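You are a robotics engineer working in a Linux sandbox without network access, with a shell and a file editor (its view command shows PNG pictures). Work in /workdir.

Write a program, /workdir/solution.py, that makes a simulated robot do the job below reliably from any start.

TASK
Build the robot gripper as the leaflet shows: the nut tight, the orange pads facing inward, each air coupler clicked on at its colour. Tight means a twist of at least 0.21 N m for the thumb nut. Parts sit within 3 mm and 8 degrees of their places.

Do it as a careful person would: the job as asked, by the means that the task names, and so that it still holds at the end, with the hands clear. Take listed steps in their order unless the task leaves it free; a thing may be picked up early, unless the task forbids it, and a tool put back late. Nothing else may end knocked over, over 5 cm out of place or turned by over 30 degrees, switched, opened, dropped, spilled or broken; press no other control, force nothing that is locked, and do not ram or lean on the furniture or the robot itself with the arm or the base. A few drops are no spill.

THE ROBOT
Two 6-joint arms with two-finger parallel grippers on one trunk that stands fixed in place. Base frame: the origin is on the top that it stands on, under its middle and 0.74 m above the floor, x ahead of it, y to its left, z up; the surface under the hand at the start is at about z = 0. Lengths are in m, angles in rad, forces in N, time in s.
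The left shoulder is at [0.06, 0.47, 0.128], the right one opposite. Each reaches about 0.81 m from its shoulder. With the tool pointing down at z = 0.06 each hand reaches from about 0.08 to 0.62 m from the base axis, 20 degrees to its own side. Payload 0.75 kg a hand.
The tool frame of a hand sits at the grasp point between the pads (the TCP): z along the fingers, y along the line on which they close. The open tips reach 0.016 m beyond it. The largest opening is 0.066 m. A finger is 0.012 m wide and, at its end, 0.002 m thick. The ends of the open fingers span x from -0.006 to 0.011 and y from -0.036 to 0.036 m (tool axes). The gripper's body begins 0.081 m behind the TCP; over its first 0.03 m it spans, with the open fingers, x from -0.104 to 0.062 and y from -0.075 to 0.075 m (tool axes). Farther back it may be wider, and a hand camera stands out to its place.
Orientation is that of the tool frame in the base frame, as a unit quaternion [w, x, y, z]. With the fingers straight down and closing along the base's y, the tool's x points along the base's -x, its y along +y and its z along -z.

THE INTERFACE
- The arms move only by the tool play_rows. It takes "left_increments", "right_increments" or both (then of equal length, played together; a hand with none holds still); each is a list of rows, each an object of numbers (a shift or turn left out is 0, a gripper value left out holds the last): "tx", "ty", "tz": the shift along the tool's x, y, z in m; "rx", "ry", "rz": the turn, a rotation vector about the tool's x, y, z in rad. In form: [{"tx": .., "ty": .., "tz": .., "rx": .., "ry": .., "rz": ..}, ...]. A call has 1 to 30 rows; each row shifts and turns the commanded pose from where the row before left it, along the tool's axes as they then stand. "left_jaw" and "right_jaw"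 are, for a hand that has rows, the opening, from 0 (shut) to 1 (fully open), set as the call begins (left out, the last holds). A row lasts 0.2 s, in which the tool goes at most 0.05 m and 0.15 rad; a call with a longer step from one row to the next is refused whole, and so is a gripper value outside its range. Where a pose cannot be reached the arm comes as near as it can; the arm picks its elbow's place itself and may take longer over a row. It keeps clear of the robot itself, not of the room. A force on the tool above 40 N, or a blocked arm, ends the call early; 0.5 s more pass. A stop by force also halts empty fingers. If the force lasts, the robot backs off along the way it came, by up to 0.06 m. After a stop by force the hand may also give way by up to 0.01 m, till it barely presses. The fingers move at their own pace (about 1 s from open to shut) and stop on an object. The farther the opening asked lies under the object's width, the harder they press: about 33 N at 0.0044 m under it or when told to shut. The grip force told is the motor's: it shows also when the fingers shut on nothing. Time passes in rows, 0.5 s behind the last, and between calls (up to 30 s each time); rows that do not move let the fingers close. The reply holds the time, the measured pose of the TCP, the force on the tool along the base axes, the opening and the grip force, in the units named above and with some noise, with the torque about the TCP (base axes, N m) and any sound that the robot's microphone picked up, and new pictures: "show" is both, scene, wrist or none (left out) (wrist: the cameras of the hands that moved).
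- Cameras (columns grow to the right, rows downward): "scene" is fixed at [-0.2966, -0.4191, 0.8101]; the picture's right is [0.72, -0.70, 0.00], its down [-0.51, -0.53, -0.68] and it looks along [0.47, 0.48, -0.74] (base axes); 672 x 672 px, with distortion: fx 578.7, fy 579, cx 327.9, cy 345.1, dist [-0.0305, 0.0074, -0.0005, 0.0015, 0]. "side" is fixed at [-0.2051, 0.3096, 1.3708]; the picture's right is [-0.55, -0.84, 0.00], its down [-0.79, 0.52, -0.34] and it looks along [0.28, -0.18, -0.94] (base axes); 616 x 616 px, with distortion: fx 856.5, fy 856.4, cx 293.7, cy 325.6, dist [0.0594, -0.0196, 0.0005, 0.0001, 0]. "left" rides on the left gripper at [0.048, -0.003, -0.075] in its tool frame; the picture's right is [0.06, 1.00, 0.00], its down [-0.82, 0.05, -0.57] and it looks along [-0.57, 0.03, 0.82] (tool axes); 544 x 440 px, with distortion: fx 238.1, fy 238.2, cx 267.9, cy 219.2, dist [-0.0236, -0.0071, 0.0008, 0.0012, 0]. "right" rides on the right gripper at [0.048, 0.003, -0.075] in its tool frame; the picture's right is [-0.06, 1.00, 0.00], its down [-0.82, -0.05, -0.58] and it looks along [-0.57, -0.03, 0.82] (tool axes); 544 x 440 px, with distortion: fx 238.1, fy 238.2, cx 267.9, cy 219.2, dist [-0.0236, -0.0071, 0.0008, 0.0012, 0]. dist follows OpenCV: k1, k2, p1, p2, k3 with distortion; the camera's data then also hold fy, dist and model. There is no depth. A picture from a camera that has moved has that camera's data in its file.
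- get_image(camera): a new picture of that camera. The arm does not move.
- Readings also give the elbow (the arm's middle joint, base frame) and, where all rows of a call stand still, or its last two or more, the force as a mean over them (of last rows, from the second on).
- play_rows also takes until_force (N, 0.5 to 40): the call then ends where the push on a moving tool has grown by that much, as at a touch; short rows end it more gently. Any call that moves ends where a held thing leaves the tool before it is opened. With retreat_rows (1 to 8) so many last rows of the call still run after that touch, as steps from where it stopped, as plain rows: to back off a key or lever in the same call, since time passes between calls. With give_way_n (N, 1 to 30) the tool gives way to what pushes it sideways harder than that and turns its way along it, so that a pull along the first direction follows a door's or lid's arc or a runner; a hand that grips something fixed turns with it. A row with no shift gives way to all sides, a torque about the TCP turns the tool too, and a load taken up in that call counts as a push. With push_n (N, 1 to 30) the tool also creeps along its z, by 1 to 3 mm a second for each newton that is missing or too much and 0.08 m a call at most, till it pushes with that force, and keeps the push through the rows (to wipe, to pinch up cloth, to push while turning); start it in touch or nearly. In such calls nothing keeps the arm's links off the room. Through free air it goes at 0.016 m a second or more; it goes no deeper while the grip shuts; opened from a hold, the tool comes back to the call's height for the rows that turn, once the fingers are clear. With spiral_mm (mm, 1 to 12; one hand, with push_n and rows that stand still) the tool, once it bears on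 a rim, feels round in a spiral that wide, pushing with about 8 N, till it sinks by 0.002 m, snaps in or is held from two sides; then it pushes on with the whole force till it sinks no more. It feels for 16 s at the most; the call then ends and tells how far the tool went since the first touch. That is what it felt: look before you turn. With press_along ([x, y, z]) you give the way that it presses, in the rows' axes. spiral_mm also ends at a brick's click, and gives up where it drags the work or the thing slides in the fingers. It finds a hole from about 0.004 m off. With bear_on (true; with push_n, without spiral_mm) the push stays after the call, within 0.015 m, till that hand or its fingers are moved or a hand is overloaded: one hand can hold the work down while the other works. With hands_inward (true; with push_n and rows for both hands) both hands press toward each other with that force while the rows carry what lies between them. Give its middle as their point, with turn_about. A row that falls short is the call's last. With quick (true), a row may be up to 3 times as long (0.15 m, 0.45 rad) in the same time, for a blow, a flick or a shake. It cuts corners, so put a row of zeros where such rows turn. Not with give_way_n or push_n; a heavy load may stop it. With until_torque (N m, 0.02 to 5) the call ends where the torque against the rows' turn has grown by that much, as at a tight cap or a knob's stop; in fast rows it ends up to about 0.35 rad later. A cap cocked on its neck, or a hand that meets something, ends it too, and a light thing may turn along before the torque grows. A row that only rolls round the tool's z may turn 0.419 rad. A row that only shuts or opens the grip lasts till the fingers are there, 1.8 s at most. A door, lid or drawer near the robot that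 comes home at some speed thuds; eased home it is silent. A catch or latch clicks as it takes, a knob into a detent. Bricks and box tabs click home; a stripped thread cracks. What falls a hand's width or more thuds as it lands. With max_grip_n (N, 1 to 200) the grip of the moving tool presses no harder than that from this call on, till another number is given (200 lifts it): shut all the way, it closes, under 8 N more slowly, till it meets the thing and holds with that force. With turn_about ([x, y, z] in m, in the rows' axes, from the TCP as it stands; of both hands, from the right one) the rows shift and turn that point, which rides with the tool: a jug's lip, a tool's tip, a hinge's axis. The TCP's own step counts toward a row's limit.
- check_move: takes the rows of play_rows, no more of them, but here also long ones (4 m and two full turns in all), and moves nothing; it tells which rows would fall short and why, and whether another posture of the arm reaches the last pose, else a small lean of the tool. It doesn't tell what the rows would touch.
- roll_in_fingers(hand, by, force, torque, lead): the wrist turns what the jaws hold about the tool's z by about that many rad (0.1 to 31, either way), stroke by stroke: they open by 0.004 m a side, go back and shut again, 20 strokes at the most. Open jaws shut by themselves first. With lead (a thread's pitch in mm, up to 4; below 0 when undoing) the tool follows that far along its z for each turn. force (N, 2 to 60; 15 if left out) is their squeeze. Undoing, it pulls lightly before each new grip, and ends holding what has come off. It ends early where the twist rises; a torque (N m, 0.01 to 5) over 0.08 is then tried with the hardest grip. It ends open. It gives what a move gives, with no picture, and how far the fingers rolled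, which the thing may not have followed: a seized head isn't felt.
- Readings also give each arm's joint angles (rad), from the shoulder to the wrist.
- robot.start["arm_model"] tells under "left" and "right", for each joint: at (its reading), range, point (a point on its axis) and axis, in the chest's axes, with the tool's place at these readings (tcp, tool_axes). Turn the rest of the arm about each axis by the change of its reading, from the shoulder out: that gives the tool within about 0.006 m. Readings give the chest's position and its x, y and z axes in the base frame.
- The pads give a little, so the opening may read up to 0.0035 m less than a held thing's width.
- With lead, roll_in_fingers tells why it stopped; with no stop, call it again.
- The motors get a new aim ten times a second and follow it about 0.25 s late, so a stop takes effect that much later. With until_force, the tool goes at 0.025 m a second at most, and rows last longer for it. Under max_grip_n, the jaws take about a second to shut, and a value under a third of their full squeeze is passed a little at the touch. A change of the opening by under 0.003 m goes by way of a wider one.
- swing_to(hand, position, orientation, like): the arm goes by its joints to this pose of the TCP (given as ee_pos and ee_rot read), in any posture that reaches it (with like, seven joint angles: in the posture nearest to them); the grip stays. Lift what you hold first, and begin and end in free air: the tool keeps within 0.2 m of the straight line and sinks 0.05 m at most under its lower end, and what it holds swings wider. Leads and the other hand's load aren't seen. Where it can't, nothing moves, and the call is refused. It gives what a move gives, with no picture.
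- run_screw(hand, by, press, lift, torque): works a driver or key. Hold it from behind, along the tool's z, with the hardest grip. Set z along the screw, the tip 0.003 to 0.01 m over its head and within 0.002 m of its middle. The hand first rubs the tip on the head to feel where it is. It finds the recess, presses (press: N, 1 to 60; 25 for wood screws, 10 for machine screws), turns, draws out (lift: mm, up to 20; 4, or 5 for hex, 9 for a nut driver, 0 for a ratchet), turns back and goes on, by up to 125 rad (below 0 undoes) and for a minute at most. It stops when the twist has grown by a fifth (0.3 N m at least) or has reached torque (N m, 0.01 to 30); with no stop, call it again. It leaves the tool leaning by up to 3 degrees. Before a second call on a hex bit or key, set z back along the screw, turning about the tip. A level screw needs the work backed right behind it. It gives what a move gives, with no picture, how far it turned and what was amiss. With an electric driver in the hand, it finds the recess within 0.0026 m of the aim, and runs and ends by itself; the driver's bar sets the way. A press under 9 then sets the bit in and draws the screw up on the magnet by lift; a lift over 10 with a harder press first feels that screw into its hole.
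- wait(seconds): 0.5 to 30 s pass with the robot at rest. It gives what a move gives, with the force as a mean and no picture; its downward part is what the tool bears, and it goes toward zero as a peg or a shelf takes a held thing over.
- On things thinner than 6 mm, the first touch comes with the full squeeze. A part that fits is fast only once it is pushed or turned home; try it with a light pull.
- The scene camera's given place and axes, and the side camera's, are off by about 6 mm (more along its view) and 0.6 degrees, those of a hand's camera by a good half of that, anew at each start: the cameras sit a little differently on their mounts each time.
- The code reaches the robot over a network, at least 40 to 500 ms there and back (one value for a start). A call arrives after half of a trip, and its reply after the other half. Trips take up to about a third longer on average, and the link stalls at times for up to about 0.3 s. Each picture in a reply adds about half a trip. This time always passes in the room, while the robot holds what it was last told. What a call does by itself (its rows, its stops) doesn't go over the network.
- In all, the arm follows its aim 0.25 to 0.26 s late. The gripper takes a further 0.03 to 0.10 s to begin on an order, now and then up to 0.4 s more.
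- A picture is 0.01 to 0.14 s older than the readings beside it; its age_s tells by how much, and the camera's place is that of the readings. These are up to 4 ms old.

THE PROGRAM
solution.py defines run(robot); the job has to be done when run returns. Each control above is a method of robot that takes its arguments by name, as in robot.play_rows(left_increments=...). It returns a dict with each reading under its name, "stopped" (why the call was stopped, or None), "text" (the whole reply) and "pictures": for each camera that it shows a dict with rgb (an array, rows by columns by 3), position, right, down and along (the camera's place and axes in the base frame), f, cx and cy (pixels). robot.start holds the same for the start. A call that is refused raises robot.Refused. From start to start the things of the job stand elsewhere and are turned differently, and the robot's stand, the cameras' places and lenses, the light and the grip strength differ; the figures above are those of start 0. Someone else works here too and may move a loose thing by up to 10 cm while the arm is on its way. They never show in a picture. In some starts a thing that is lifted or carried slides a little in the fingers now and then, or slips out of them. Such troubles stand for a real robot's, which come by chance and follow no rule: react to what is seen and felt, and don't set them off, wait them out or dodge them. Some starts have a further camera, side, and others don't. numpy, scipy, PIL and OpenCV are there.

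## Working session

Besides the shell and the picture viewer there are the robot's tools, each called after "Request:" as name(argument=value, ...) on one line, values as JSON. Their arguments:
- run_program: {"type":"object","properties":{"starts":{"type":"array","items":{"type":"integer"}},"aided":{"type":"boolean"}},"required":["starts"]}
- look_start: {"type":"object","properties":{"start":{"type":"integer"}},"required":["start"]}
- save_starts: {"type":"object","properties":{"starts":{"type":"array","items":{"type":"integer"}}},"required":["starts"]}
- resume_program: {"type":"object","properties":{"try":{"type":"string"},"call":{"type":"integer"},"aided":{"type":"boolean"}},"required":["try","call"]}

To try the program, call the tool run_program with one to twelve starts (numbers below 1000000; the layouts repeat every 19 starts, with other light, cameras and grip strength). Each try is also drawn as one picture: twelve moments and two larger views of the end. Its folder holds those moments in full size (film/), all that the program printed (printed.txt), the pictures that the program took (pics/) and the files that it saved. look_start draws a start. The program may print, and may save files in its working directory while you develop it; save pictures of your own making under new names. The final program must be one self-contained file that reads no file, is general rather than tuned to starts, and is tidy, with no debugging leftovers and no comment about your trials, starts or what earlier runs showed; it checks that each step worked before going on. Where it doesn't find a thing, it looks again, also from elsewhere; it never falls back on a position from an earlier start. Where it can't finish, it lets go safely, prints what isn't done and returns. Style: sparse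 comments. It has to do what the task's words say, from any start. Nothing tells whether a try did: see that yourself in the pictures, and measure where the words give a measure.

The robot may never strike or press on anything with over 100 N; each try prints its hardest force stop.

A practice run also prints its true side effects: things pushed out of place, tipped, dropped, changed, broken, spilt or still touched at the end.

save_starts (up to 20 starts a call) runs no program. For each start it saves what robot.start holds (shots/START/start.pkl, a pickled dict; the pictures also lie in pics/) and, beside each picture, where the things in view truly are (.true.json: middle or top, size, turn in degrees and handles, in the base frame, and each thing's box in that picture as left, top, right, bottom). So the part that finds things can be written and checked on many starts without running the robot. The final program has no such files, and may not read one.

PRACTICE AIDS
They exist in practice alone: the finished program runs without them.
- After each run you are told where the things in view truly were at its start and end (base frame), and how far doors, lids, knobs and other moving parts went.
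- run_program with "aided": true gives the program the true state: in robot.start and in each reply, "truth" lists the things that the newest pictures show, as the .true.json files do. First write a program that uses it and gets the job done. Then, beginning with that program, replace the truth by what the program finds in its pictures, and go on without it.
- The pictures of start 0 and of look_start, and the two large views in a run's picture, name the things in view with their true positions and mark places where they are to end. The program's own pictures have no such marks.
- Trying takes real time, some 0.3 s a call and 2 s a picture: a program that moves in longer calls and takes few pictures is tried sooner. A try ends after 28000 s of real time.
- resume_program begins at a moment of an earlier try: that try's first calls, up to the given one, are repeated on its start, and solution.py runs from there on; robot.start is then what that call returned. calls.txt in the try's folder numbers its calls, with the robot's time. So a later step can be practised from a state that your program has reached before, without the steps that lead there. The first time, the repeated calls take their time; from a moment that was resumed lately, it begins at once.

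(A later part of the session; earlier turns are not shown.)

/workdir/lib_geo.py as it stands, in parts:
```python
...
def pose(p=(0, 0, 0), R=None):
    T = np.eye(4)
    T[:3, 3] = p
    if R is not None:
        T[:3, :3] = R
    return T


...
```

Request:
run_program(starts=[1,2,4,5,7,8,9,12,13,15,16,18], aided=true)

```text
start 1: the program ran to its end; ended at 1039 s after 622 calls; force stops 0; side effects: none; picture: runs/013_start1/film.png
truly, at the start (base frame, m): gripper body middle [0.294, 0.003, 0.038], turned -89.0 degrees; piston middle [0.505, 0.33, 0.014], turned -111.0 degrees; bronze ring middle [0.176, 0.06, 0.007], turned 107.0 degrees; jaw slide middle [0.339, 0.101, 0.013], turned 163.0 degrees; gripper finger middle [0.319, -0.093, 0.026], turned -121.0 degrees; jaw slide middle [0.38, 0.307, 0.013], turned 21.0 degrees; gripper finger middle [0.408, -0.293, 0.026], turned 120.0 degrees; jaw slide middle [0.193, 0.324, 0.013], turned 60.0 degrees; gripper finger middle [0.191, -0.263, 0.026], turned 87.0 degrees; round cover middle [0.292, 0.195, 0.005], turned 148.0 degrees; jaw sensor middle [0.264, -0.171, 0.021], turned -35.0 degrees; thumb nut middle [0.282, 0.379, 0.009], turned -138.0 degrees; blue air coupler middle [0.395, -0.181, 0.014], turned 149.0 degrees; red air coupler middle [0.291, -0.357, 0.014], turned 160.0 degrees; gripper leaflet middle [0.565, 0.039, 0.133], turned -93.0 degrees
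truly, at the end (base frame, m): gripper body middle [0.233, -0.027, 0.038], turned -91.0 degrees; piston middle [0.233, -0.027, 0.036], turned 147.0 degrees; bronze ring middle [0.233, -0.027, 0.043], turned 164.0 degrees; jaw slide middle [0.214, -0.058, 0.051], turned -121.0 degrees; gripper finger middle [0.212, -0.062, 0.076], turned -121.0 degrees; jaw slide middle [0.215, 0.004, 0.051], turned 119.0 degrees; gripper finger middle [0.274, -0.028, 0.076], turned -1.0 degrees; jaw slide middle [0.269, -0.028, 0.051], turned -2.0 degrees; gripper finger middle [0.213, 0.009, 0.076], turned 119.0 degrees; round cover middle [0.232, -0.027, 0.055], turned -134.0 degrees; jaw sensor middle [0.185, -0.026, 0.051], turned 123.0 degrees; thumb nut middle [0.233, -0.027, 0.068], turned 24.0 degrees; blue air coupler middle [0.257, 0.013, 0.064], turned 125.0 degrees; red air coupler middle [0.255, -0.068, 0.064], turned 97.0 degrees; parts bin middle [0.635, -0.47, 0.063], turned -90.0 degrees; carton of clamps middle [0.59, 0.73, 0.055], turned -90.0 degrees
real s 1980

start 2: the program ran to its end; ended at 781 s after 510 calls; force stops 0; side effects: none; picture: runs/013_start2/film.png
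truly, at the start (base frame, m): gripper body middle [0.14, 0.052, 0.038], turned 19.0 degrees; piston middle [0.111, -0.088, 0.014], turned -66.0 degrees; bronze ring middle [0.324, 0.096, 0.007], turned 105.0 degrees; jaw slide middle [0.262, -0.106, 0.013], turned -31.0 degrees; gripper finger middle [0.216, -0.229, 0.026], turned -20.0 degrees; jaw slide middle [0.372, 0.039, 0.013], turned 111.0 degrees; gripper finger middle [0.249, -0.179, 0.026], turned -136.0 degrees; jaw slide middle [0.291, 0.164, 0.013], turned -146.0 degrees; gripper finger middle [0.363, -0.013, 0.026], turned -45.0 degrees; round cover middle [0.389, 0.408, 0.005], turned 34.0 degrees; jaw sensor middle [0.378, -0.246, 0.021], turned -5.0 degrees; thumb nut middle [0.51, 0.284, 0.009], turned -49.0 degrees; blue air coupler middle [0.203, -0.168, 0.014], turned 73.0 degrees; red air coupler middle [0.308, -0.295, 0.014], turned -103.0 degrees; gripper leaflet middle [0.528, -0.007, 0.133], turned -90.0 degrees
truly, at the end (base frame, m): gripper body middle [0.14, 0.053, 0.038], turned 17.0 degrees; piston middle [0.14, 0.054, 0.036], turned -80.0 degrees; bronze ring middle [0.14, 0.053, 0.043], turned 114.0 degrees; jaw slide middle [0.115, 0.027, 0.051], turned -133.0 degrees; gripper finger middle [0.112, 0.024, 0.076], turned -133.0 degrees; jaw slide middle [0.13, 0.088, 0.051], turned 106.0 degrees; gripper finger middle [0.128, 0.092, 0.076], turned 106.0 degrees; jaw slide middle [0.176, 0.045, 0.051], turned -13.0 degrees; gripper finger middle [0.181, 0.044, 0.076], turned -14.0 degrees; round cover middle [0.14, 0.054, 0.055], turned 101.0 degrees; jaw sensor middle [0.154, 0.009, 0.051], turned -138.0 degrees; thumb nut middle [0.14, 0.053, 0.068], turned 119.0 degrees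; blue air coupler middle [0.094, 0.064, 0.064], turned -126.0 degrees; red air coupler middle [0.172, 0.088, 0.064], turned -22.0 degrees; carton of springs middle [0.54, 0.75, 0.388], turned -88.0 degrees; carton of clamps middle [0.54, 0.68, 0.055], turned -90.0 degrees
real s 1523

start 4: the program ran to its end; ended at 1026 s after 616 calls; force stops 0; side effects: none; picture: runs/013_start4/film.png
truly, at the start (base frame, m): gripper body middle [0.16, 0.063, 0.038], turned -72.0 degrees; piston middle [0.308, 0.213, 0.014], turned 109.0 degrees; bronze ring middle [0.071, -0.129, 0.007], turned 23.0 degrees; jaw slide middle [0.306, 0.037, 0.013], turned -159.0 degrees; gripper finger middle [0.301, -0.033, 0.026], turned 99.0 degrees; jaw slide middle [0.311, 0.087, 0.013], turned -16.0 degrees; gripper finger middle [0.344, -0.028, 0.026], turned 175.0 degrees; jaw slide middle [0.216, 0.248, 0.013], turned -161.0 degrees; gripper finger middle [0.269, -0.118, 0.026], turned 90.0 degrees; round cover middle [0.275, 0.381, 0.005], turned -57.0 degrees; jaw sensor middle [0.335, -0.116, 0.021], turned 134.0 degrees; thumb nut middle [0.218, 0.189, 0.009], turned -82.0 degrees; blue air coupler middle [0.263, -0.195, 0.014], turned -1.0 degrees; red air coupler middle [0.167, -0.228, 0.014], turned 130.0 degrees; gripper leaflet middle [0.479, -0.048, 0.133], turned -91.0 degrees
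truly, at the end (base frame, m): gripper body middle [0.16, 0.063, 0.038], turned -72.0 degrees; piston middle [0.16, 0.062, 0.036], turned 103.0 degrees; bronze ring middle [0.16, 0.062, 0.043], turned -94.0 degrees; jaw slide middle [0.195, 0.074, 0.051], turned 18.0 degrees; gripper finger middle [0.151, 0.021, 0.076], turned -102.0 degrees; jaw slide middle [0.134, 0.086, 0.051], turned 138.0 degrees; gripper finger middle [0.2, 0.075, 0.076], turned 18.0 degrees; jaw slide middle [0.152, 0.026, 0.051], turned -102.0 degrees; gripper finger middle [0.13, 0.09, 0.076], turned 138.0 degrees; round cover middle [0.159, 0.063, 0.055], turned -59.0 degrees; jaw sensor middle [0.115, 0.048, 0.051], turned -108.0 degrees; thumb nut middle [0.16, 0.063, 0.068], turned -125.0 degrees; blue air coupler middle [0.17, 0.108, 0.064], turned 117.0 degrees; red air coupler middle [0.195, 0.031, 0.064], turned 87.0 degrees; parts bin middle [0.585, -0.47, 0.063], turned -90.0 degrees; carton of clamps middle [0.54, 0.73, 0.055], turned -90.0 degrees
real s 2068

start 5: the program ran to its end; ended at 1433 s after 741 calls; force stops 0; side effects: none; picture: runs/013_start5/film.png
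truly, at the start (base frame, m): gripper body middle [0.203, 0.058, 0.038], turned 97.0 degrees; piston middle [0.37, -0.037, 0.014], turned -172.0 degrees; bronze ring middle [0.425, 0.366, 0.007], turned -145.0 degrees; jaw slide middle [0.189, 0.224, 0.013], turned 20.0 degrees; gripper finger middle [0.226, -0.132, 0.026], turned 178.0 degrees; jaw slide middle [0.301, 0.323, 0.013], turned -153.0 degrees; gripper finger middle [0.295, -0.069, 0.026], turned -141.0 degrees; jaw slide middle [0.362, 0.189, 0.013], turned 120.0 degrees; gripper finger middle [0.077, -0.127, 0.026], turned -117.0 degrees; round cover middle [0.086, 0.339, 0.005], turned 110.0 degrees; jaw sensor middle [0.169, -0.035, 0.021], turned -34.0 degrees; thumb nut middle [0.253, 0.241, 0.009], turned 94.0 degrees; blue air coupler middle [0.293, -0.245, 0.014], turned -155.0 degrees; red air coupler middle [0.051, -0.206, 0.014], turned 146.0 degrees; gripper leaflet middle [0.57, -0.008, 0.133], turned -99.0 degrees
truly, at the end (base frame, m): gripper body middle [0.203, 0.058, 0.038], turned 97.0 degrees; piston middle [0.203, 0.058, 0.036], turned -102.0 degrees; bronze ring middle [0.202, 0.058, 0.043], turned -137.0 degrees; jaw slide middle [0.167, 0.053, 0.051], turned -173.0 degrees; gripper finger middle [0.228, 0.025, 0.076], turned -54.0 degrees; jaw slide middle [0.218, 0.091, 0.051], turned 66.0 degrees; gripper finger middle [0.22, 0.095, 0.076], turned 67.0 degrees; jaw slide middle [0.225, 0.029, 0.051], turned -53.0 degrees; gripper finger middle [0.162, 0.053, 0.076], turned -173.0 degrees; round cover middle [0.203, 0.058, 0.055], turned -163.0 degrees; jaw sensor middle [0.169, -0.035, 0.021], turned -34.0 degrees; thumb nut middle [0.203, 0.058, 0.068], turned 4.0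 degrees; blue air coupler middle [0.184, 0.015, 0.064], turned 130.0 degrees; red air coupler middle [0.175, 0.096, 0.064], turned -125.0 degrees; parts bin middle [0.585, -0.47, 0.063], turned -90.0 degrees; carton of clamps middle [0.54, 0.73, 0.055], turned -90.0 degrees
gave up it is no longer there
real s 2632

start 7: the program ran to its end; ended at 923 s after 574 calls; force stops 0; side effects: none; picture: runs/013_start7/film.png
truly, at the start (base frame, m): gripper body middle [0.246, -0.042, 0.038], turned -106.0 degrees; piston middle [0.172, 0.083, 0.014], turned 32.0 degrees; bronze ring middle [0.282, 0.198, 0.007], turned -87.0 degrees; jaw slide middle [0.079, -0.055, 0.013], turned -171.0 degrees; gripper finger middle [0.251, -0.329, 0.026], turned -165.0 degrees; jaw slide middle [0.101, 0.351, 0.013], turned 6.0 degrees; gripper finger middle [0.253, -0.175, 0.026], turned -126.0 degrees; jaw slide middle [0.046, 0.187, 0.013], turned -135.0 degrees; gripper finger middle [0.341, -0.322, 0.026], turned -99.0 degrees; round cover middle [0.329, 0.39, 0.005], turned 51.0 degrees; jaw sensor middle [0.144, -0.107, 0.021], turned -82.0 degrees; thumb nut middle [0.255, 0.105, 0.009], turned 81.0 degrees; blue air coupler middle [0.198, -0.174, 0.014], turned 137.0 degrees; red air coupler middle [0.364, -0.243, 0.014], turned 129.0 degrees; gripper leaflet middle [0.456, 0.019, 0.133], turned -88.0 degrees; parts bin middle [0.535, -0.47, 0.063], turned -90.0 degrees
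truly, at the end (base frame, m): gripper body middle [0.246, -0.042, 0.038], turned -106.0 degrees; piston middle [0.246, -0.042, 0.036], turned 142.0 degrees; bronze ring middle [0.246, -0.043, 0.043], turned 167.0 degrees; jaw slide middle [0.281, -0.052, 0.051], turned -16.0 degrees; gripper finger middle [0.286, -0.054, 0.076], turned -16.0 degrees; jaw slide middle [0.22, -0.067, 0.051], turned -136.0 degrees; gripper finger middle [0.236, -0.002, 0.076], turned 104.0 degrees; jaw slide middle [0.238, -0.007, 0.051], turned 104.0 degrees; gripper finger middle [0.217, -0.07, 0.076], turned -136.0 degrees; round cover middle [0.246, -0.042, 0.055], turned -146.0 degrees; jaw sensor middle [0.201, -0.029, 0.051], turned -75.0 degrees; thumb nut middle [0.246, -0.042, 0.068], turned -169.0 degrees; blue air coupler middle [0.28, -0.01, 0.064], turned -113.0 degrees; red air coupler middle [0.257, -0.088, 0.064], turned 154.0 degrees; parts bin middle [0.535, -0.47, 0.063], turned -90.0 degrees; carton of clamps middle [0.49, 0.73, 0.055], turned -90.0 degrees
real s 1820

start 8: the program ran to its end; ended at 1322 s after 678 calls; force stops 0; side effects: none; picture: runs/013_start8/film.png
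truly, at the start (base frame, m): gripper body middle [0.176, -0.09, 0.038], turned -130.0 degrees; piston middle [0.25, 0.086, 0.014], turned 168.0 degrees; bronze ring middle [0.202, 0.215, 0.007], turned 109.0 degrees; jaw slide middle [0.298, 0.014, 0.013], turned 48.0 degrees; gripper finger middle [0.086, 0.057, 0.026], turned -23.0 degrees; jaw slide middle [0.368, 0.319, 0.013], turned -37.0 degrees; gripper finger middle [0.308, -0.077, 0.026], turned 50.0 degrees; jaw slide middle [0.229, 0.417, 0.013], turned 136.0 degrees; gripper finger middle [0.327, 0.144, 0.026], turned 120.0 degrees; round cover middle [0.339, 0.219, 0.005], turned -120.0 degrees; jaw sensor middle [0.316, -0.123, 0.021], turned 46.0 degrees; thumb nut middle [0.186, 0.146, 0.009], turned 9.0 degrees; blue air coupler middle [0.163, -0.216, 0.014], turned -19.0 degrees; red air coupler middle [0.283, -0.282, 0.014], turned -113.0 degrees; gripper leaflet middle [0.565, 0.002, 0.133], turned -92.0 degrees; parts bin middle [0.585, -0.52, 0.063], turned -90.0 degrees
truly, at the end (base frame, m): gripper body middle [0.127, -0.036, 0.038], turned -129.0 degrees; piston middle [0.127, -0.036, 0.036], turned 120.0 degrees; bronze ring middle [0.127, -0.036, 0.043], turned 8.0 degrees; jaw slide middle [0.156, -0.059, 0.051], turned -39.0 degrees; gripper finger middle [0.16, -0.062, 0.076], turned -39.0 degrees; jaw slide middle [0.093, -0.049, 0.051], turned -159.0 degrees; gripper finger middle [0.089, -0.051, 0.076], turned -159.0 degrees; jaw slide middle [0.133, 0.0, 0.051], turned 81.0 degrees; gripper finger middle [0.134, 0.005, 0.076], turned 81.0 degrees; round cover middle [0.128, -0.036, 0.055], turned -58.0 degrees; jaw sensor middle [0.091, -0.006, 0.051], turned -170.0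 degrees; thumb nut middle [0.127, -0.036, 0.068], turned 179.0 degrees; blue air coupler middle [0.171, -0.019, 0.064], turned -3.0 degrees; red air coupler middle [0.12, -0.083, 0.064], turned -171.0 degrees; carton of clamps middle [0.54, 0.68, 0.055], turned -90.0 degrees; parts bin middle [0.585, -0.52, 0.063], turned -90.0 degrees
real s 2445

start 9: the program ran to its end; ended at 1009 s after 587 calls; force stops 0; side effects: none; picture: runs/013_start9/film.png
truly, at the start (base frame, m): gripper body middle [0.292, 0.075, 0.038], turned -179.0 degrees; piston middle [0.053, 0.175, 0.014], turned -25.0 degrees; bronze ring middle [0.314, 0.379, 0.007], turned -130.0 degrees; jaw slide middle [0.532, 0.369, 0.013], turned 134.0 degrees; gripper finger middle [0.171, 0.111, 0.026], turned -83.0 degrees; jaw slide middle [0.221, 0.217, 0.013], turned -133.0 degrees; gripper finger middle [0.282, -0.233, 0.026], turned -101.0 degrees; jaw slide middle [0.29, 0.438, 0.013], turned -29.0 degrees; gripper finger middle [0.211, -0.089, 0.026], turned 166.0 degrees; round cover middle [0.302, 0.199, 0.005], turned 98.0 degrees; jaw sensor middle [0.125, -0.281, 0.021], turned -101.0 degrees; thumb nut middle [0.46, 0.422, 0.009], turned 145.0 degrees; blue air coupler middle [0.189, 0.035, 0.014], turned 58.0 degrees; red air coupler middle [0.277, -0.287, 0.014], turned 161.0 degrees; gripper leaflet middle [0.554, 0.035, 0.133], turned -98.0 degrees
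truly, at the end (base frame, m): gripper body middle [0.292, 0.075, 0.038], turned -179.0 degrees; piston middle [0.292, 0.075, 0.036], turned 28.0 degrees; bronze ring middle [0.292, 0.075, 0.043], turned 117.0 degrees; jaw slide middle [0.324, 0.094, 0.051], turned 31.0 degrees; gripper finger middle [0.257, 0.096, 0.076], turned 151.0 degrees; jaw slide middle [0.261, 0.093, 0.051], turned 151.0 degrees; gripper finger middle [0.328, 0.097, 0.076], turned 30.0 degrees; jaw slide middle [0.293, 0.039, 0.051], turned -89.0 degrees; gripper finger middle [0.293, 0.034, 0.076], turned -89.0 degrees; round cover middle [0.292, 0.076, 0.055], turned 89.0 degrees; jaw sensor middle [0.292, 0.122, 0.051], turned -58.0 degrees; thumb nut middle [0.292, 0.075, 0.068], turned -142.0 degrees; blue air coupler middle [0.333, 0.052, 0.064], turned 173.0 degrees; red air coupler middle [0.252, 0.051, 0.064], turned 7.0 degrees; parts bin middle [0.585, -0.42, 0.063], turned -90.0 degrees; carton of clamps middle [0.54, 0.78, 0.055], turned -90.0 degrees
real s 1912

start 12: the program ran to its end; ended at 856 s after 457 calls; force stops 0; side effects: none; picture: runs/013_start12/film.png
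truly, at the start (base frame, m): gripper body middle [0.355, -0.067, 0.038], turned 179.0 degrees; piston middle [0.362, 0.033, 0.014], turned 10.0 degrees; bronze ring middle [0.577, 0.257, 0.007], turned 3.0 degrees; jaw slide middle [0.201, -0.005, 0.013], turned 95.0 degrees; gripper finger middle [0.185, -0.169, 0.026], turned 135.0 degrees; jaw slide middle [0.264, 0.252, 0.013], turned -114.0 degrees; gripper finger middle [0.216, -0.353, 0.026], turned 110.0 degrees; jaw slide middle [0.195, 0.173, 0.013], turned 137.0 degrees; gripper finger middle [0.172, -0.237, 0.026], turned -147.0 degrees; round cover middle [0.409, 0.231, 0.005], turned 54.0 degrees; jaw sensor middle [0.408, -0.352, 0.021], turned 48.0 degrees; thumb nut middle [0.312, 0.148, 0.009], turned 76.0 degrees; blue air coupler middle [0.152, -0.062, 0.014], turned -137.0 degrees; red air coupler middle [0.267, -0.197, 0.014], turned -146.0 degrees; gripper leaflet middle [0.597, -0.163, 0.133], turned -95.0 degrees
truly, at the end (base frame, m): gripper body middle [0.355, -0.067, 0.038], turned 179.0 degrees; piston middle [0.355, -0.067, 0.036], turned 97.0 degrees; bronze ring middle [0.355, -0.067, 0.043], turned -107.0 degrees; jaw slide middle [0.324, -0.047, 0.051], turned 149.0 degrees; gripper finger middle [0.185, -0.169, 0.026], turned 135.0 degrees; jaw slide middle [0.279, 0.052, 0.013], turned 30.0 degrees; gripper finger middle [0.216, -0.353, 0.026], turned 110.0 degrees; jaw slide middle [0.387, -0.049, 0.051], turned 29.0 degrees; gripper finger middle [0.172, -0.237, 0.026], turned -147.0 degrees; round cover middle [0.409, 0.231, 0.005], turned 54.0 degrees; jaw sensor middle [0.408, -0.352, 0.021], turned 48.0 degrees; thumb nut middle [0.312, 0.148, 0.009], turned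 76.0 degrees; blue air coupler middle [0.152, -0.062, 0.014], turned -137.0 degrees; red air coupler middle [0.267, -0.197, 0.014], turned -146.0 degrees; carton of springs middle [0.59, 0.75, 0.388], turned -88.0 degrees; carton of clamps middle [0.59, 0.68, 0.055], turned -90.0 degrees
gave up it is no longer there
real s 1515

start 13: the program ran to its end; ended at 769 s after 497 calls; force stops 0; side effects: none; picture: runs/013_start13/film.png
truly, at the start (base frame, m): gripper body middle [0.181, -0.066, 0.038], turned 100.0 degrees; piston middle [0.38, 0.213, 0.014], turned -13.0 degrees; bronze ring middle [0.19, 0.178, 0.007], turned 174.0 degrees; jaw slide middle [0.425, -0.069, 0.013], turned 14.0 degrees; gripper finger middle [0.273, -0.223, 0.026], turned 149.0 degrees; jaw slide middle [0.461, 0.413, 0.013], turned -104.0 degrees; gripper finger middle [0.321, -0.157, 0.026], turned 147.0 degrees; jaw slide middle [0.351, 0.027, 0.013], turned -71.0 degrees; gripper finger middle [0.166, 0.093, 0.026], turned 46.0 degrees; round cover middle [0.347, -0.054, 0.005], turned 84.0 degrees; jaw sensor middle [0.425, -0.285, 0.021], turned 38.0 degrees; thumb nut middle [0.248, 0.354, 0.009], turned -106.0 degrees; blue air coupler middle [0.375, -0.233, 0.014], turned -85.0 degrees; red air coupler middle [0.181, -0.262, 0.014], turned -8.0 degrees; gripper leaflet middle [0.605, -0.083, 0.133], turned -83.0 degrees
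truly, at the end (base frame, m): gripper body middle [0.181, -0.067, 0.038], turned 99.0 degrees; bronze ring middle [0.181, -0.067, 0.043], turned 1.0 degrees; jaw slide middle [0.145, -0.072, 0.051], turned -171.0 degrees; gripper finger middle [0.141, -0.073, 0.076], turned -171.0 degrees; jaw slide middle [0.194, -0.033, 0.051], turned 69.0 degrees; gripper finger middle [0.207, -0.099, 0.076], turned -51.0 degrees; jaw slide middle [0.204, -0.095, 0.051], turned -51.0 degrees; gripper finger middle [0.196, -0.028, 0.076], turned 69.0 degrees; round cover middle [0.181, -0.067, 0.055], turned 33.0 degrees; thumb nut middle [0.181, -0.067, 0.068], turned 44.0 degrees; blue air coupler middle [0.164, -0.111, 0.064], turned 103.0 degrees; red air coupler middle [0.152, -0.03, 0.064], turned 121.0 degrees; parts bin middle [0.635, -0.47, 0.063], turned -90.0 degrees
real s 1437

start 15: the program ran to its end; ended at 1423 s after 878 calls; force stops 0; side effects: none; picture: runs/013_start15/film.png
truly, at the start (base frame, m): gripper body middle [0.239, -0.101, 0.038], turned -91.0 degrees; piston middle [0.301, 0.172, 0.014], turned -114.0 degrees; bronze ring middle [0.433, 0.227, 0.007], turned 155.0 degrees; jaw slide middle [0.251, 0.061, 0.013], turned -171.0 degrees; gripper finger middle [0.209, -0.252, 0.026], turned 72.0 degrees; jaw slide middle [0.391, 0.309, 0.013], turned 163.0 degrees; gripper finger middle [0.256, -0.234, 0.026], turned -176.0 degrees; jaw slide middle [0.23, 0.163, 0.013], turned 157.0 degrees; gripper finger middle [0.34, -0.087, 0.026], turned -114.0 degrees; round cover middle [0.255, 0.334, 0.005], turned -86.0 degrees; jaw sensor middle [0.339, 0.063, 0.021], turned 87.0 degrees; thumb nut middle [0.355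, 0.236, 0.009], turned 7.0 degrees; blue air coupler middle [0.376, -0.382, 0.014], turned -105.0 degrees; red air coupler middle [0.284, -0.39, 0.014], turned 149.0 degrees; gripper leaflet middle [0.567, -0.111, 0.133], turned -98.0 degrees; parts bin middle [0.585, -0.52, 0.063], turned -90.0 degrees
truly, at the end (base frame, m): gripper body middle [0.218, -0.107, 0.038], turned -91.0 degrees; piston middle [0.218, -0.107, 0.036], turned -35.0 degrees; jaw slide middle [0.255, -0.107, 0.051], turned -2.0 degrees; gripper finger middle [0.26, -0.107, 0.076], turned -1.0 degrees; jaw slide middle [0.199, -0.138, 0.051], turned -121.0 degrees; gripper finger middle [0.199, -0.071, 0.076], turned 118.0 degrees; jaw slide middle [0.201, -0.075, 0.051], turned 118.0 degrees; gripper finger middle [0.197, -0.142, 0.076], turned -121.0 degrees; round cover middle [0.219, -0.107, 0.055], turned -28.0 degrees; jaw sensor middle [0.171, -0.106, 0.051], turned 66.0 degrees; thumb nut middle [0.218, -0.107, 0.068], turned 107.0 degrees; blue air coupler middle [0.242, -0.066, 0.064], turned -51.0 degrees; red air coupler middle [0.241, -0.148, 0.064], turned 89.0 degrees; carton of springs middle [0.54, 0.75, 0.388], turned -88.0 degrees; carton of clamps middle [0.54, 0.68, 0.055], turned -90.0 degrees; parts bin middle [0.585, -0.52, 0.063], turned -90.0 degrees
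real s 2952

start 16: the program ran to its end; ended at 951 s after 591 calls; force stops 0; side effects: none; picture: runs/013_start16/film.png
truly, at the start (base frame, m): gripper body middle [0.205, -0.025, 0.038], turned 33.0 degrees; piston middle [0.42, -0.055, 0.014], turned 165.0 degrees; bronze ring middle [0.338, 0.0, 0.007], turned 176.0 degrees; jaw slide middle [0.269, 0.348, 0.013], turned 2.0 degrees; gripper finger middle [0.132, -0.256, 0.026], turned 68.0 degrees; jaw slide middle [0.292, 0.096, 0.013], turned -36.0 degrees; gripper finger middle [0.364, -0.147, 0.026], turned 118.0 degrees; jaw slide middle [0.424, 0.229, 0.013], turned -24.0 degrees; gripper finger middle [0.353, 0.115, 0.026], turned -156.0 degrees; round cover middle [0.124, 0.197, 0.005], turned -97.0 degrees; jaw sensor middle [0.53, -0.276, 0.021], turned 145.0 degrees; thumb nut middle [0.374, 0.349, 0.009], turned -171.0 degrees; blue air coupler middle [0.362, -0.278, 0.014], turned -97.0 degrees; red air coupler middle [0.287, -0.313, 0.014], turned -102.0 degrees; gripper leaflet middle [0.601, 0.003, 0.133], turned -79.0 degrees
truly, at the end (base frame, m): gripper body middle [0.205, -0.026, 0.038], turned 29.0 degrees; piston middle [0.205, -0.026, 0.036], turned -53.0 degrees; bronze ring middle [0.205, -0.026, 0.043], turned 74.0 degrees; jaw slide middle [0.241, -0.027, 0.051], turned -1.0 degrees; gripper finger middle [0.186, 0.01, 0.076], turned 120.0 degrees; jaw slide middle [0.188, 0.005, 0.051], turned 119.0 degrees; gripper finger middle [0.246, -0.027, 0.076], turned -1.0 degrees; jaw slide middle [0.187, -0.057, 0.051], turned -121.0 degrees; gripper finger middle [0.184, -0.062, 0.076], turned -121.0 degrees; round cover middle [0.206,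 -0.026, 0.055], turned -78.0 degrees; jaw sensor middle [0.229, -0.067, 0.051], turned 84.0 degrees; thumb nut middle [0.205, -0.026, 0.068], turned 114.0 degrees; blue air coupler middle [0.158, -0.025, 0.064], turned 81.0 degrees; red air coupler middle [0.23, 0.014, 0.064], turned -54.0 degrees; parts bin middle [0.635, -0.47, 0.063], turned -90.0 degrees; carton of clamps middle [0.59, 0.73, 0.055], turned -90.0 degrees
real s 1924

start 18: the program ran to its end; ended at 1388 s after 749 calls; force stops 0; side effects: none; picture: runs/013_start18/film.png
truly, at the start (base frame, m): gripper body middle [0.234, -0.021, 0.038], turned 104.0 degrees; piston middle [0.36, 0.254, 0.014], turned 118.0 degrees; bronze ring middle [0.217, 0.25, 0.007], turned 164.0 degrees; jaw slide middle [0.289, 0.161, 0.013], turned -11.0 degrees; gripper finger middle [0.424, 0.07, 0.026], turned 14.0 degrees; jaw slide middle [0.379, -0.028, 0.013], turned -5.0 degrees; gripper finger middle [0.193, 0.088, 0.026], turned -63.0 degrees; jaw slide middle [0.548, 0.297, 0.013], turned 174.0 degrees; gripper finger middle [0.222, -0.391, 0.026], turned -47.0 degrees; round cover middle [0.203, 0.332, 0.005], turned -43.0 degrees; jaw sensor middle [0.35, -0.265, 0.021], turned 41.0 degrees; thumb nut middle [0.462, 0.304, 0.009], turned 38.0 degrees; blue air coupler middle [0.353, -0.069, 0.014], turned 88.0 degrees; red air coupler middle [0.202, -0.291, 0.014], turned 103.0 degrees; gripper leaflet middle [0.606, 0.054, 0.133], turned -89.0 degrees
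truly, at the end (base frame, m): gripper body middle [0.236, -0.025, 0.038], turned 98.0 degrees; piston middle [0.235, -0.025, 0.036], turned 61.0 degrees; bronze ring middle [0.235, -0.025, 0.043], turned -107.0 degrees; jaw slide middle [0.249, 0.009, 0.051], turned 69.0 degrees; gripper finger middle [0.261, -0.057, 0.076], turned -53.0 degrees; jaw slide middle [0.258, -0.053, 0.051], turned -52.0 degrees; gripper finger middle [0.251, 0.013, 0.076], turned 68.0 degrees; jaw slide middle [0.199, -0.03, 0.051], turned -172.0 degrees; gripper finger middle [0.195, -0.031, 0.076], turned -172.0 degrees; round cover middle [0.236, -0.025, 0.055], turned -30.0 degrees; jaw sensor middle [0.282, -0.018, 0.051], turned 48.0 degrees; thumb nut middle [0.236, -0.025, 0.068], turned -153.0 degrees; blue air coupler middle [0.218, -0.069, 0.064], turned 43.0 degrees; red air coupler middle [0.207, 0.012, 0.064], turned -126.0 degrees; parts bin middle [0.635, -0.47, 0.063], turned -90.0 degrees; carton of clamps middle [0.59, 0.73, 0.055], turned -90.0 degrees
real s 2631
```

```bash
cd /workdir && cat > rep.sh <<'E'
for d in runs/$1_start*; do echo "== ${d#runs/}"; awk '/ PART /{p=$3" "$4} /TROUBLE|UNSURE|DOUBT|press|snug|split|no view|GAVE|Error/{print p": "$0}' $d/notes.txt | sed 's/; the commanded pose.*//; s/ None$//' | cut -c1-${2:-150} | awk '{k=$1$2$4$5$6$7$8} c[k]++<3'; done
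E
sh rep.sh 013
```

```text
== 013_start1
: 64 TROUBLE preparing the sightings of the body do not agree
piston left: 137 TROUBLE it slipped out of the fingers
jaw slide: 250 DOUBT 0.85 4.45 False
jaw slide: 253  press [ 0.54 -0.79  0.8 ]
thumb nut: 459  snug [0.   0.17 0.25 0.3  0.29] 0.05
== 013_start12
bronze ring: 109 swing split
bronze ring: 111 swing split
jaw slide: 215 TROUBLE it is no longer there
jaw slide: 255 TROUBLE it is no longer there
jaw slide: 295 TROUBLE it is no longer there
jaw slide: 455 GAVE UP it is no longer there
== 013_start13
jaw slide: 195 DOUBT 0.46 4.41 False
jaw slide: 202  press [0.83 0.03 0.58]
thumb nut: 344  snug [0.   0.09 0.19 0.23 0.3  0.3 ] 0.05
== 013_start15
piston left: 96 DOUBT 2.01 -0.95 False
piston left: 100  press [-0.5  -0.61  2.42]
piston left: 102 UNSURE piston
bronze ring: 114 swing split
bronze ring: 169 TROUBLE it does not go in
jaw slide: 282 DOUBT 0.77 4.79 False
jaw slide: 287  press [ 0.29 -0.26  0.78]
jaw slide: 363 TROUBLE it does not go in
jaw slide: 438 DOUBT 0.59 12.36 False
jaw slide: 443  press [0.1  0.69 0.36]
jaw slide: 450 TROUBLE it is no longer there
jaw slide: 496 swing split
jaw slide: 500 TROUBLE this hand cannot reach the seat
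jaw slide: 503 swing split
jaw slide: 504 swing split
thumb nut: 724  snug [0.   0.32 0.3 ] 0.06
== 013_start16
jaw slide: 173 DOUBT 3.40 4.78 False
jaw slide: 178  press [ 0.98 -0.13  0.95]
thumb nut: 388  snug [0.   0.17 0.15 0.16 0.21 0.2  0.23 0.16 0.17 0.02 0.08 0.2  0.15 0.13] 0.04
thumb nut: 412  snug [0.   0.22 0.28 0.23 0.26 0.28 0.24 0.18 0.21] 0.04
== 013_start18
piston left: 100 DOUBT 2.05 -1.06 False
piston left: 110  press [ 1.48 -1.15  2.03]
piston left: 112 UNSURE piston
jaw slide: 148 TROUBLE it slipped out of the fingers
jaw slide: 246 TROUBLE it slipped out of the fingers
jaw slide: 352 DOUBT 0.33 4.72 False
jaw slide: 358  press [0.66 1.29 0.88]
round cover: 371 TROUBLE the arm was stopped stopped (left hand): the held thing left the tool
thumb nut: 543  snug [0.   0.17 0.23 0.26 0.1  0.27 0.3 ] 0.08
== 013_start2
jaw slide: 146 DOUBT 0.03 3.81 False
jaw slide: 151  press [ 1.09 -0.04  1.25]
thumb nut: 325  snug [0.   0.15 0.19 0.21 0.26 0.24 0.25 0.21 0.19 0.2 ] 0.07
thumb nut: 345  snug [0.   0.15 0.21 0.22 0.21 0.2  0.23 0.19 0.18 0.01] 0.07
== 013_start4
piston left: 73 TROUBLE it slipped out of the fingers
jaw slide: 236 TROUBLE it does not go in
jaw slide: 330 DOUBT -0.18 3.40 False
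jaw slide: 333  press [ 0.23  0.26 -0.15]
thumb nut: 447  snug [0.   0.22 0.31 0.35] 0.07
== 013_start5
thumb nut: 322  snug [0.   0.26 0.25 0.33] 0.06
jaw sensor: 486 TROUBLE it is no longer there
jaw sensor: 528 TROUBLE it is no longer there
jaw sensor: 570 TROUBLE it is no longer there
jaw sensor: 738 GAVE UP it is no longer there
== 013_start7
piston left: 105 DOUBT 1.67 8.85 False
piston left: 110  press [ 0.14 -0.44  2.52]
piston left: 112 UNSURE piston
bronze ring: 123 TROUBLE the arm was stopped stopped (left hand): the held thing left the tool
jaw slide: 230 DOUBT 1.30 5.33 False
jaw slide: 240  press [-0.35 -0.8   1.81]
thumb nut: 393  snug [0.   0.19 0.22 0.29 0.29] 0.04
== 013_start8
: 62 TROUBLE preparing the sightings of the body do not agree
jaw slide: 205 DOUBT 3.10 4.62 False
jaw slide: 212  press [1.03 0.27 0.52]
jaw slide: 238 DOUBT 0.95 4.52 False
jaw slide: 243  press [ 0.18 -0.63  0.84]
thumb nut: 441  snug [0.   0.19 0.25 0.3  0.31] 0.04
gripper finger: 511 TROUBLE it is no longer there
== 013_start9
jaw slide: 115 TROUBLE it is no longer there
jaw slide: 230 DOUBT -1.25 6.11 False
jaw slide: 241  press [ 0.52 -0.03  0.86]
thumb nut: 371  snug [0.   0.1  0.18 0.22 0.23 0.26 0.35] 0.07
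```

```bash
cd /workdir && ls && wc -l lib_*.py && cat b.sh mk.py
```

```text
G.json
b.sh
cal1.pkl
cal1.py
cal2.pkl
cal2.py
cam.py
cs1.py
dev.py
ds1.py
e1.py
ed.py
ft1.pkl
ft1.py
gd.py
gd1.py
gd2.py
gd3.py
gdA.pkl
gdB.pkl
geo1.py
geo2.pkl
geo2.py
kin0.py
lib_arm.py
lib_cal.py
lib_dev.py
lib_geo.py
lib_job.py
lib_parts.py
lib_plan.py
lib_see.py
logw.py
mk.py
mont.py
mv1.py
o1.txt
o2.txt
old
old_parts.py
pg1.pkl
pg1.py
pg2.py
pg3.py
pics
plot.py
q1.py
q2.py
q3.py
q4.py
q5.py
q6.py
rep.sh
rlog.py
rp.py
runs
sg1.pkl
sg1.py
shots
sl1.py
sl2.py
solution.py
start0
sv.py
sv2.py
sv3.py
sv3_010_start0.pkl
sv3_010_start7.pkl
sv4.py
sv5.py
t1.py
t2.py
t3.py
v
vis0.py
x_nut.py
  259 lib_arm.py
   66 lib_cal.py
   55 lib_dev.py
  294 lib_geo.py
  479 lib_job.py
   85 lib_parts.py
  211 lib_plan.py
  215 lib_see.py
 1664 total
python3 mk.py lib_geo.py lib_parts.py lib_arm.py lib_see.py lib_cal.py lib_plan.py lib_job.py lib_dev.py "$@"
import sys,re
out=''
for f in sys.argv[1:]:
    out+=re.sub(r'(?m)^from (vis0|kin0|lib\w*) import \*\n','',open(f).read())+'\n'
open('solution.py','w').write(out)
```

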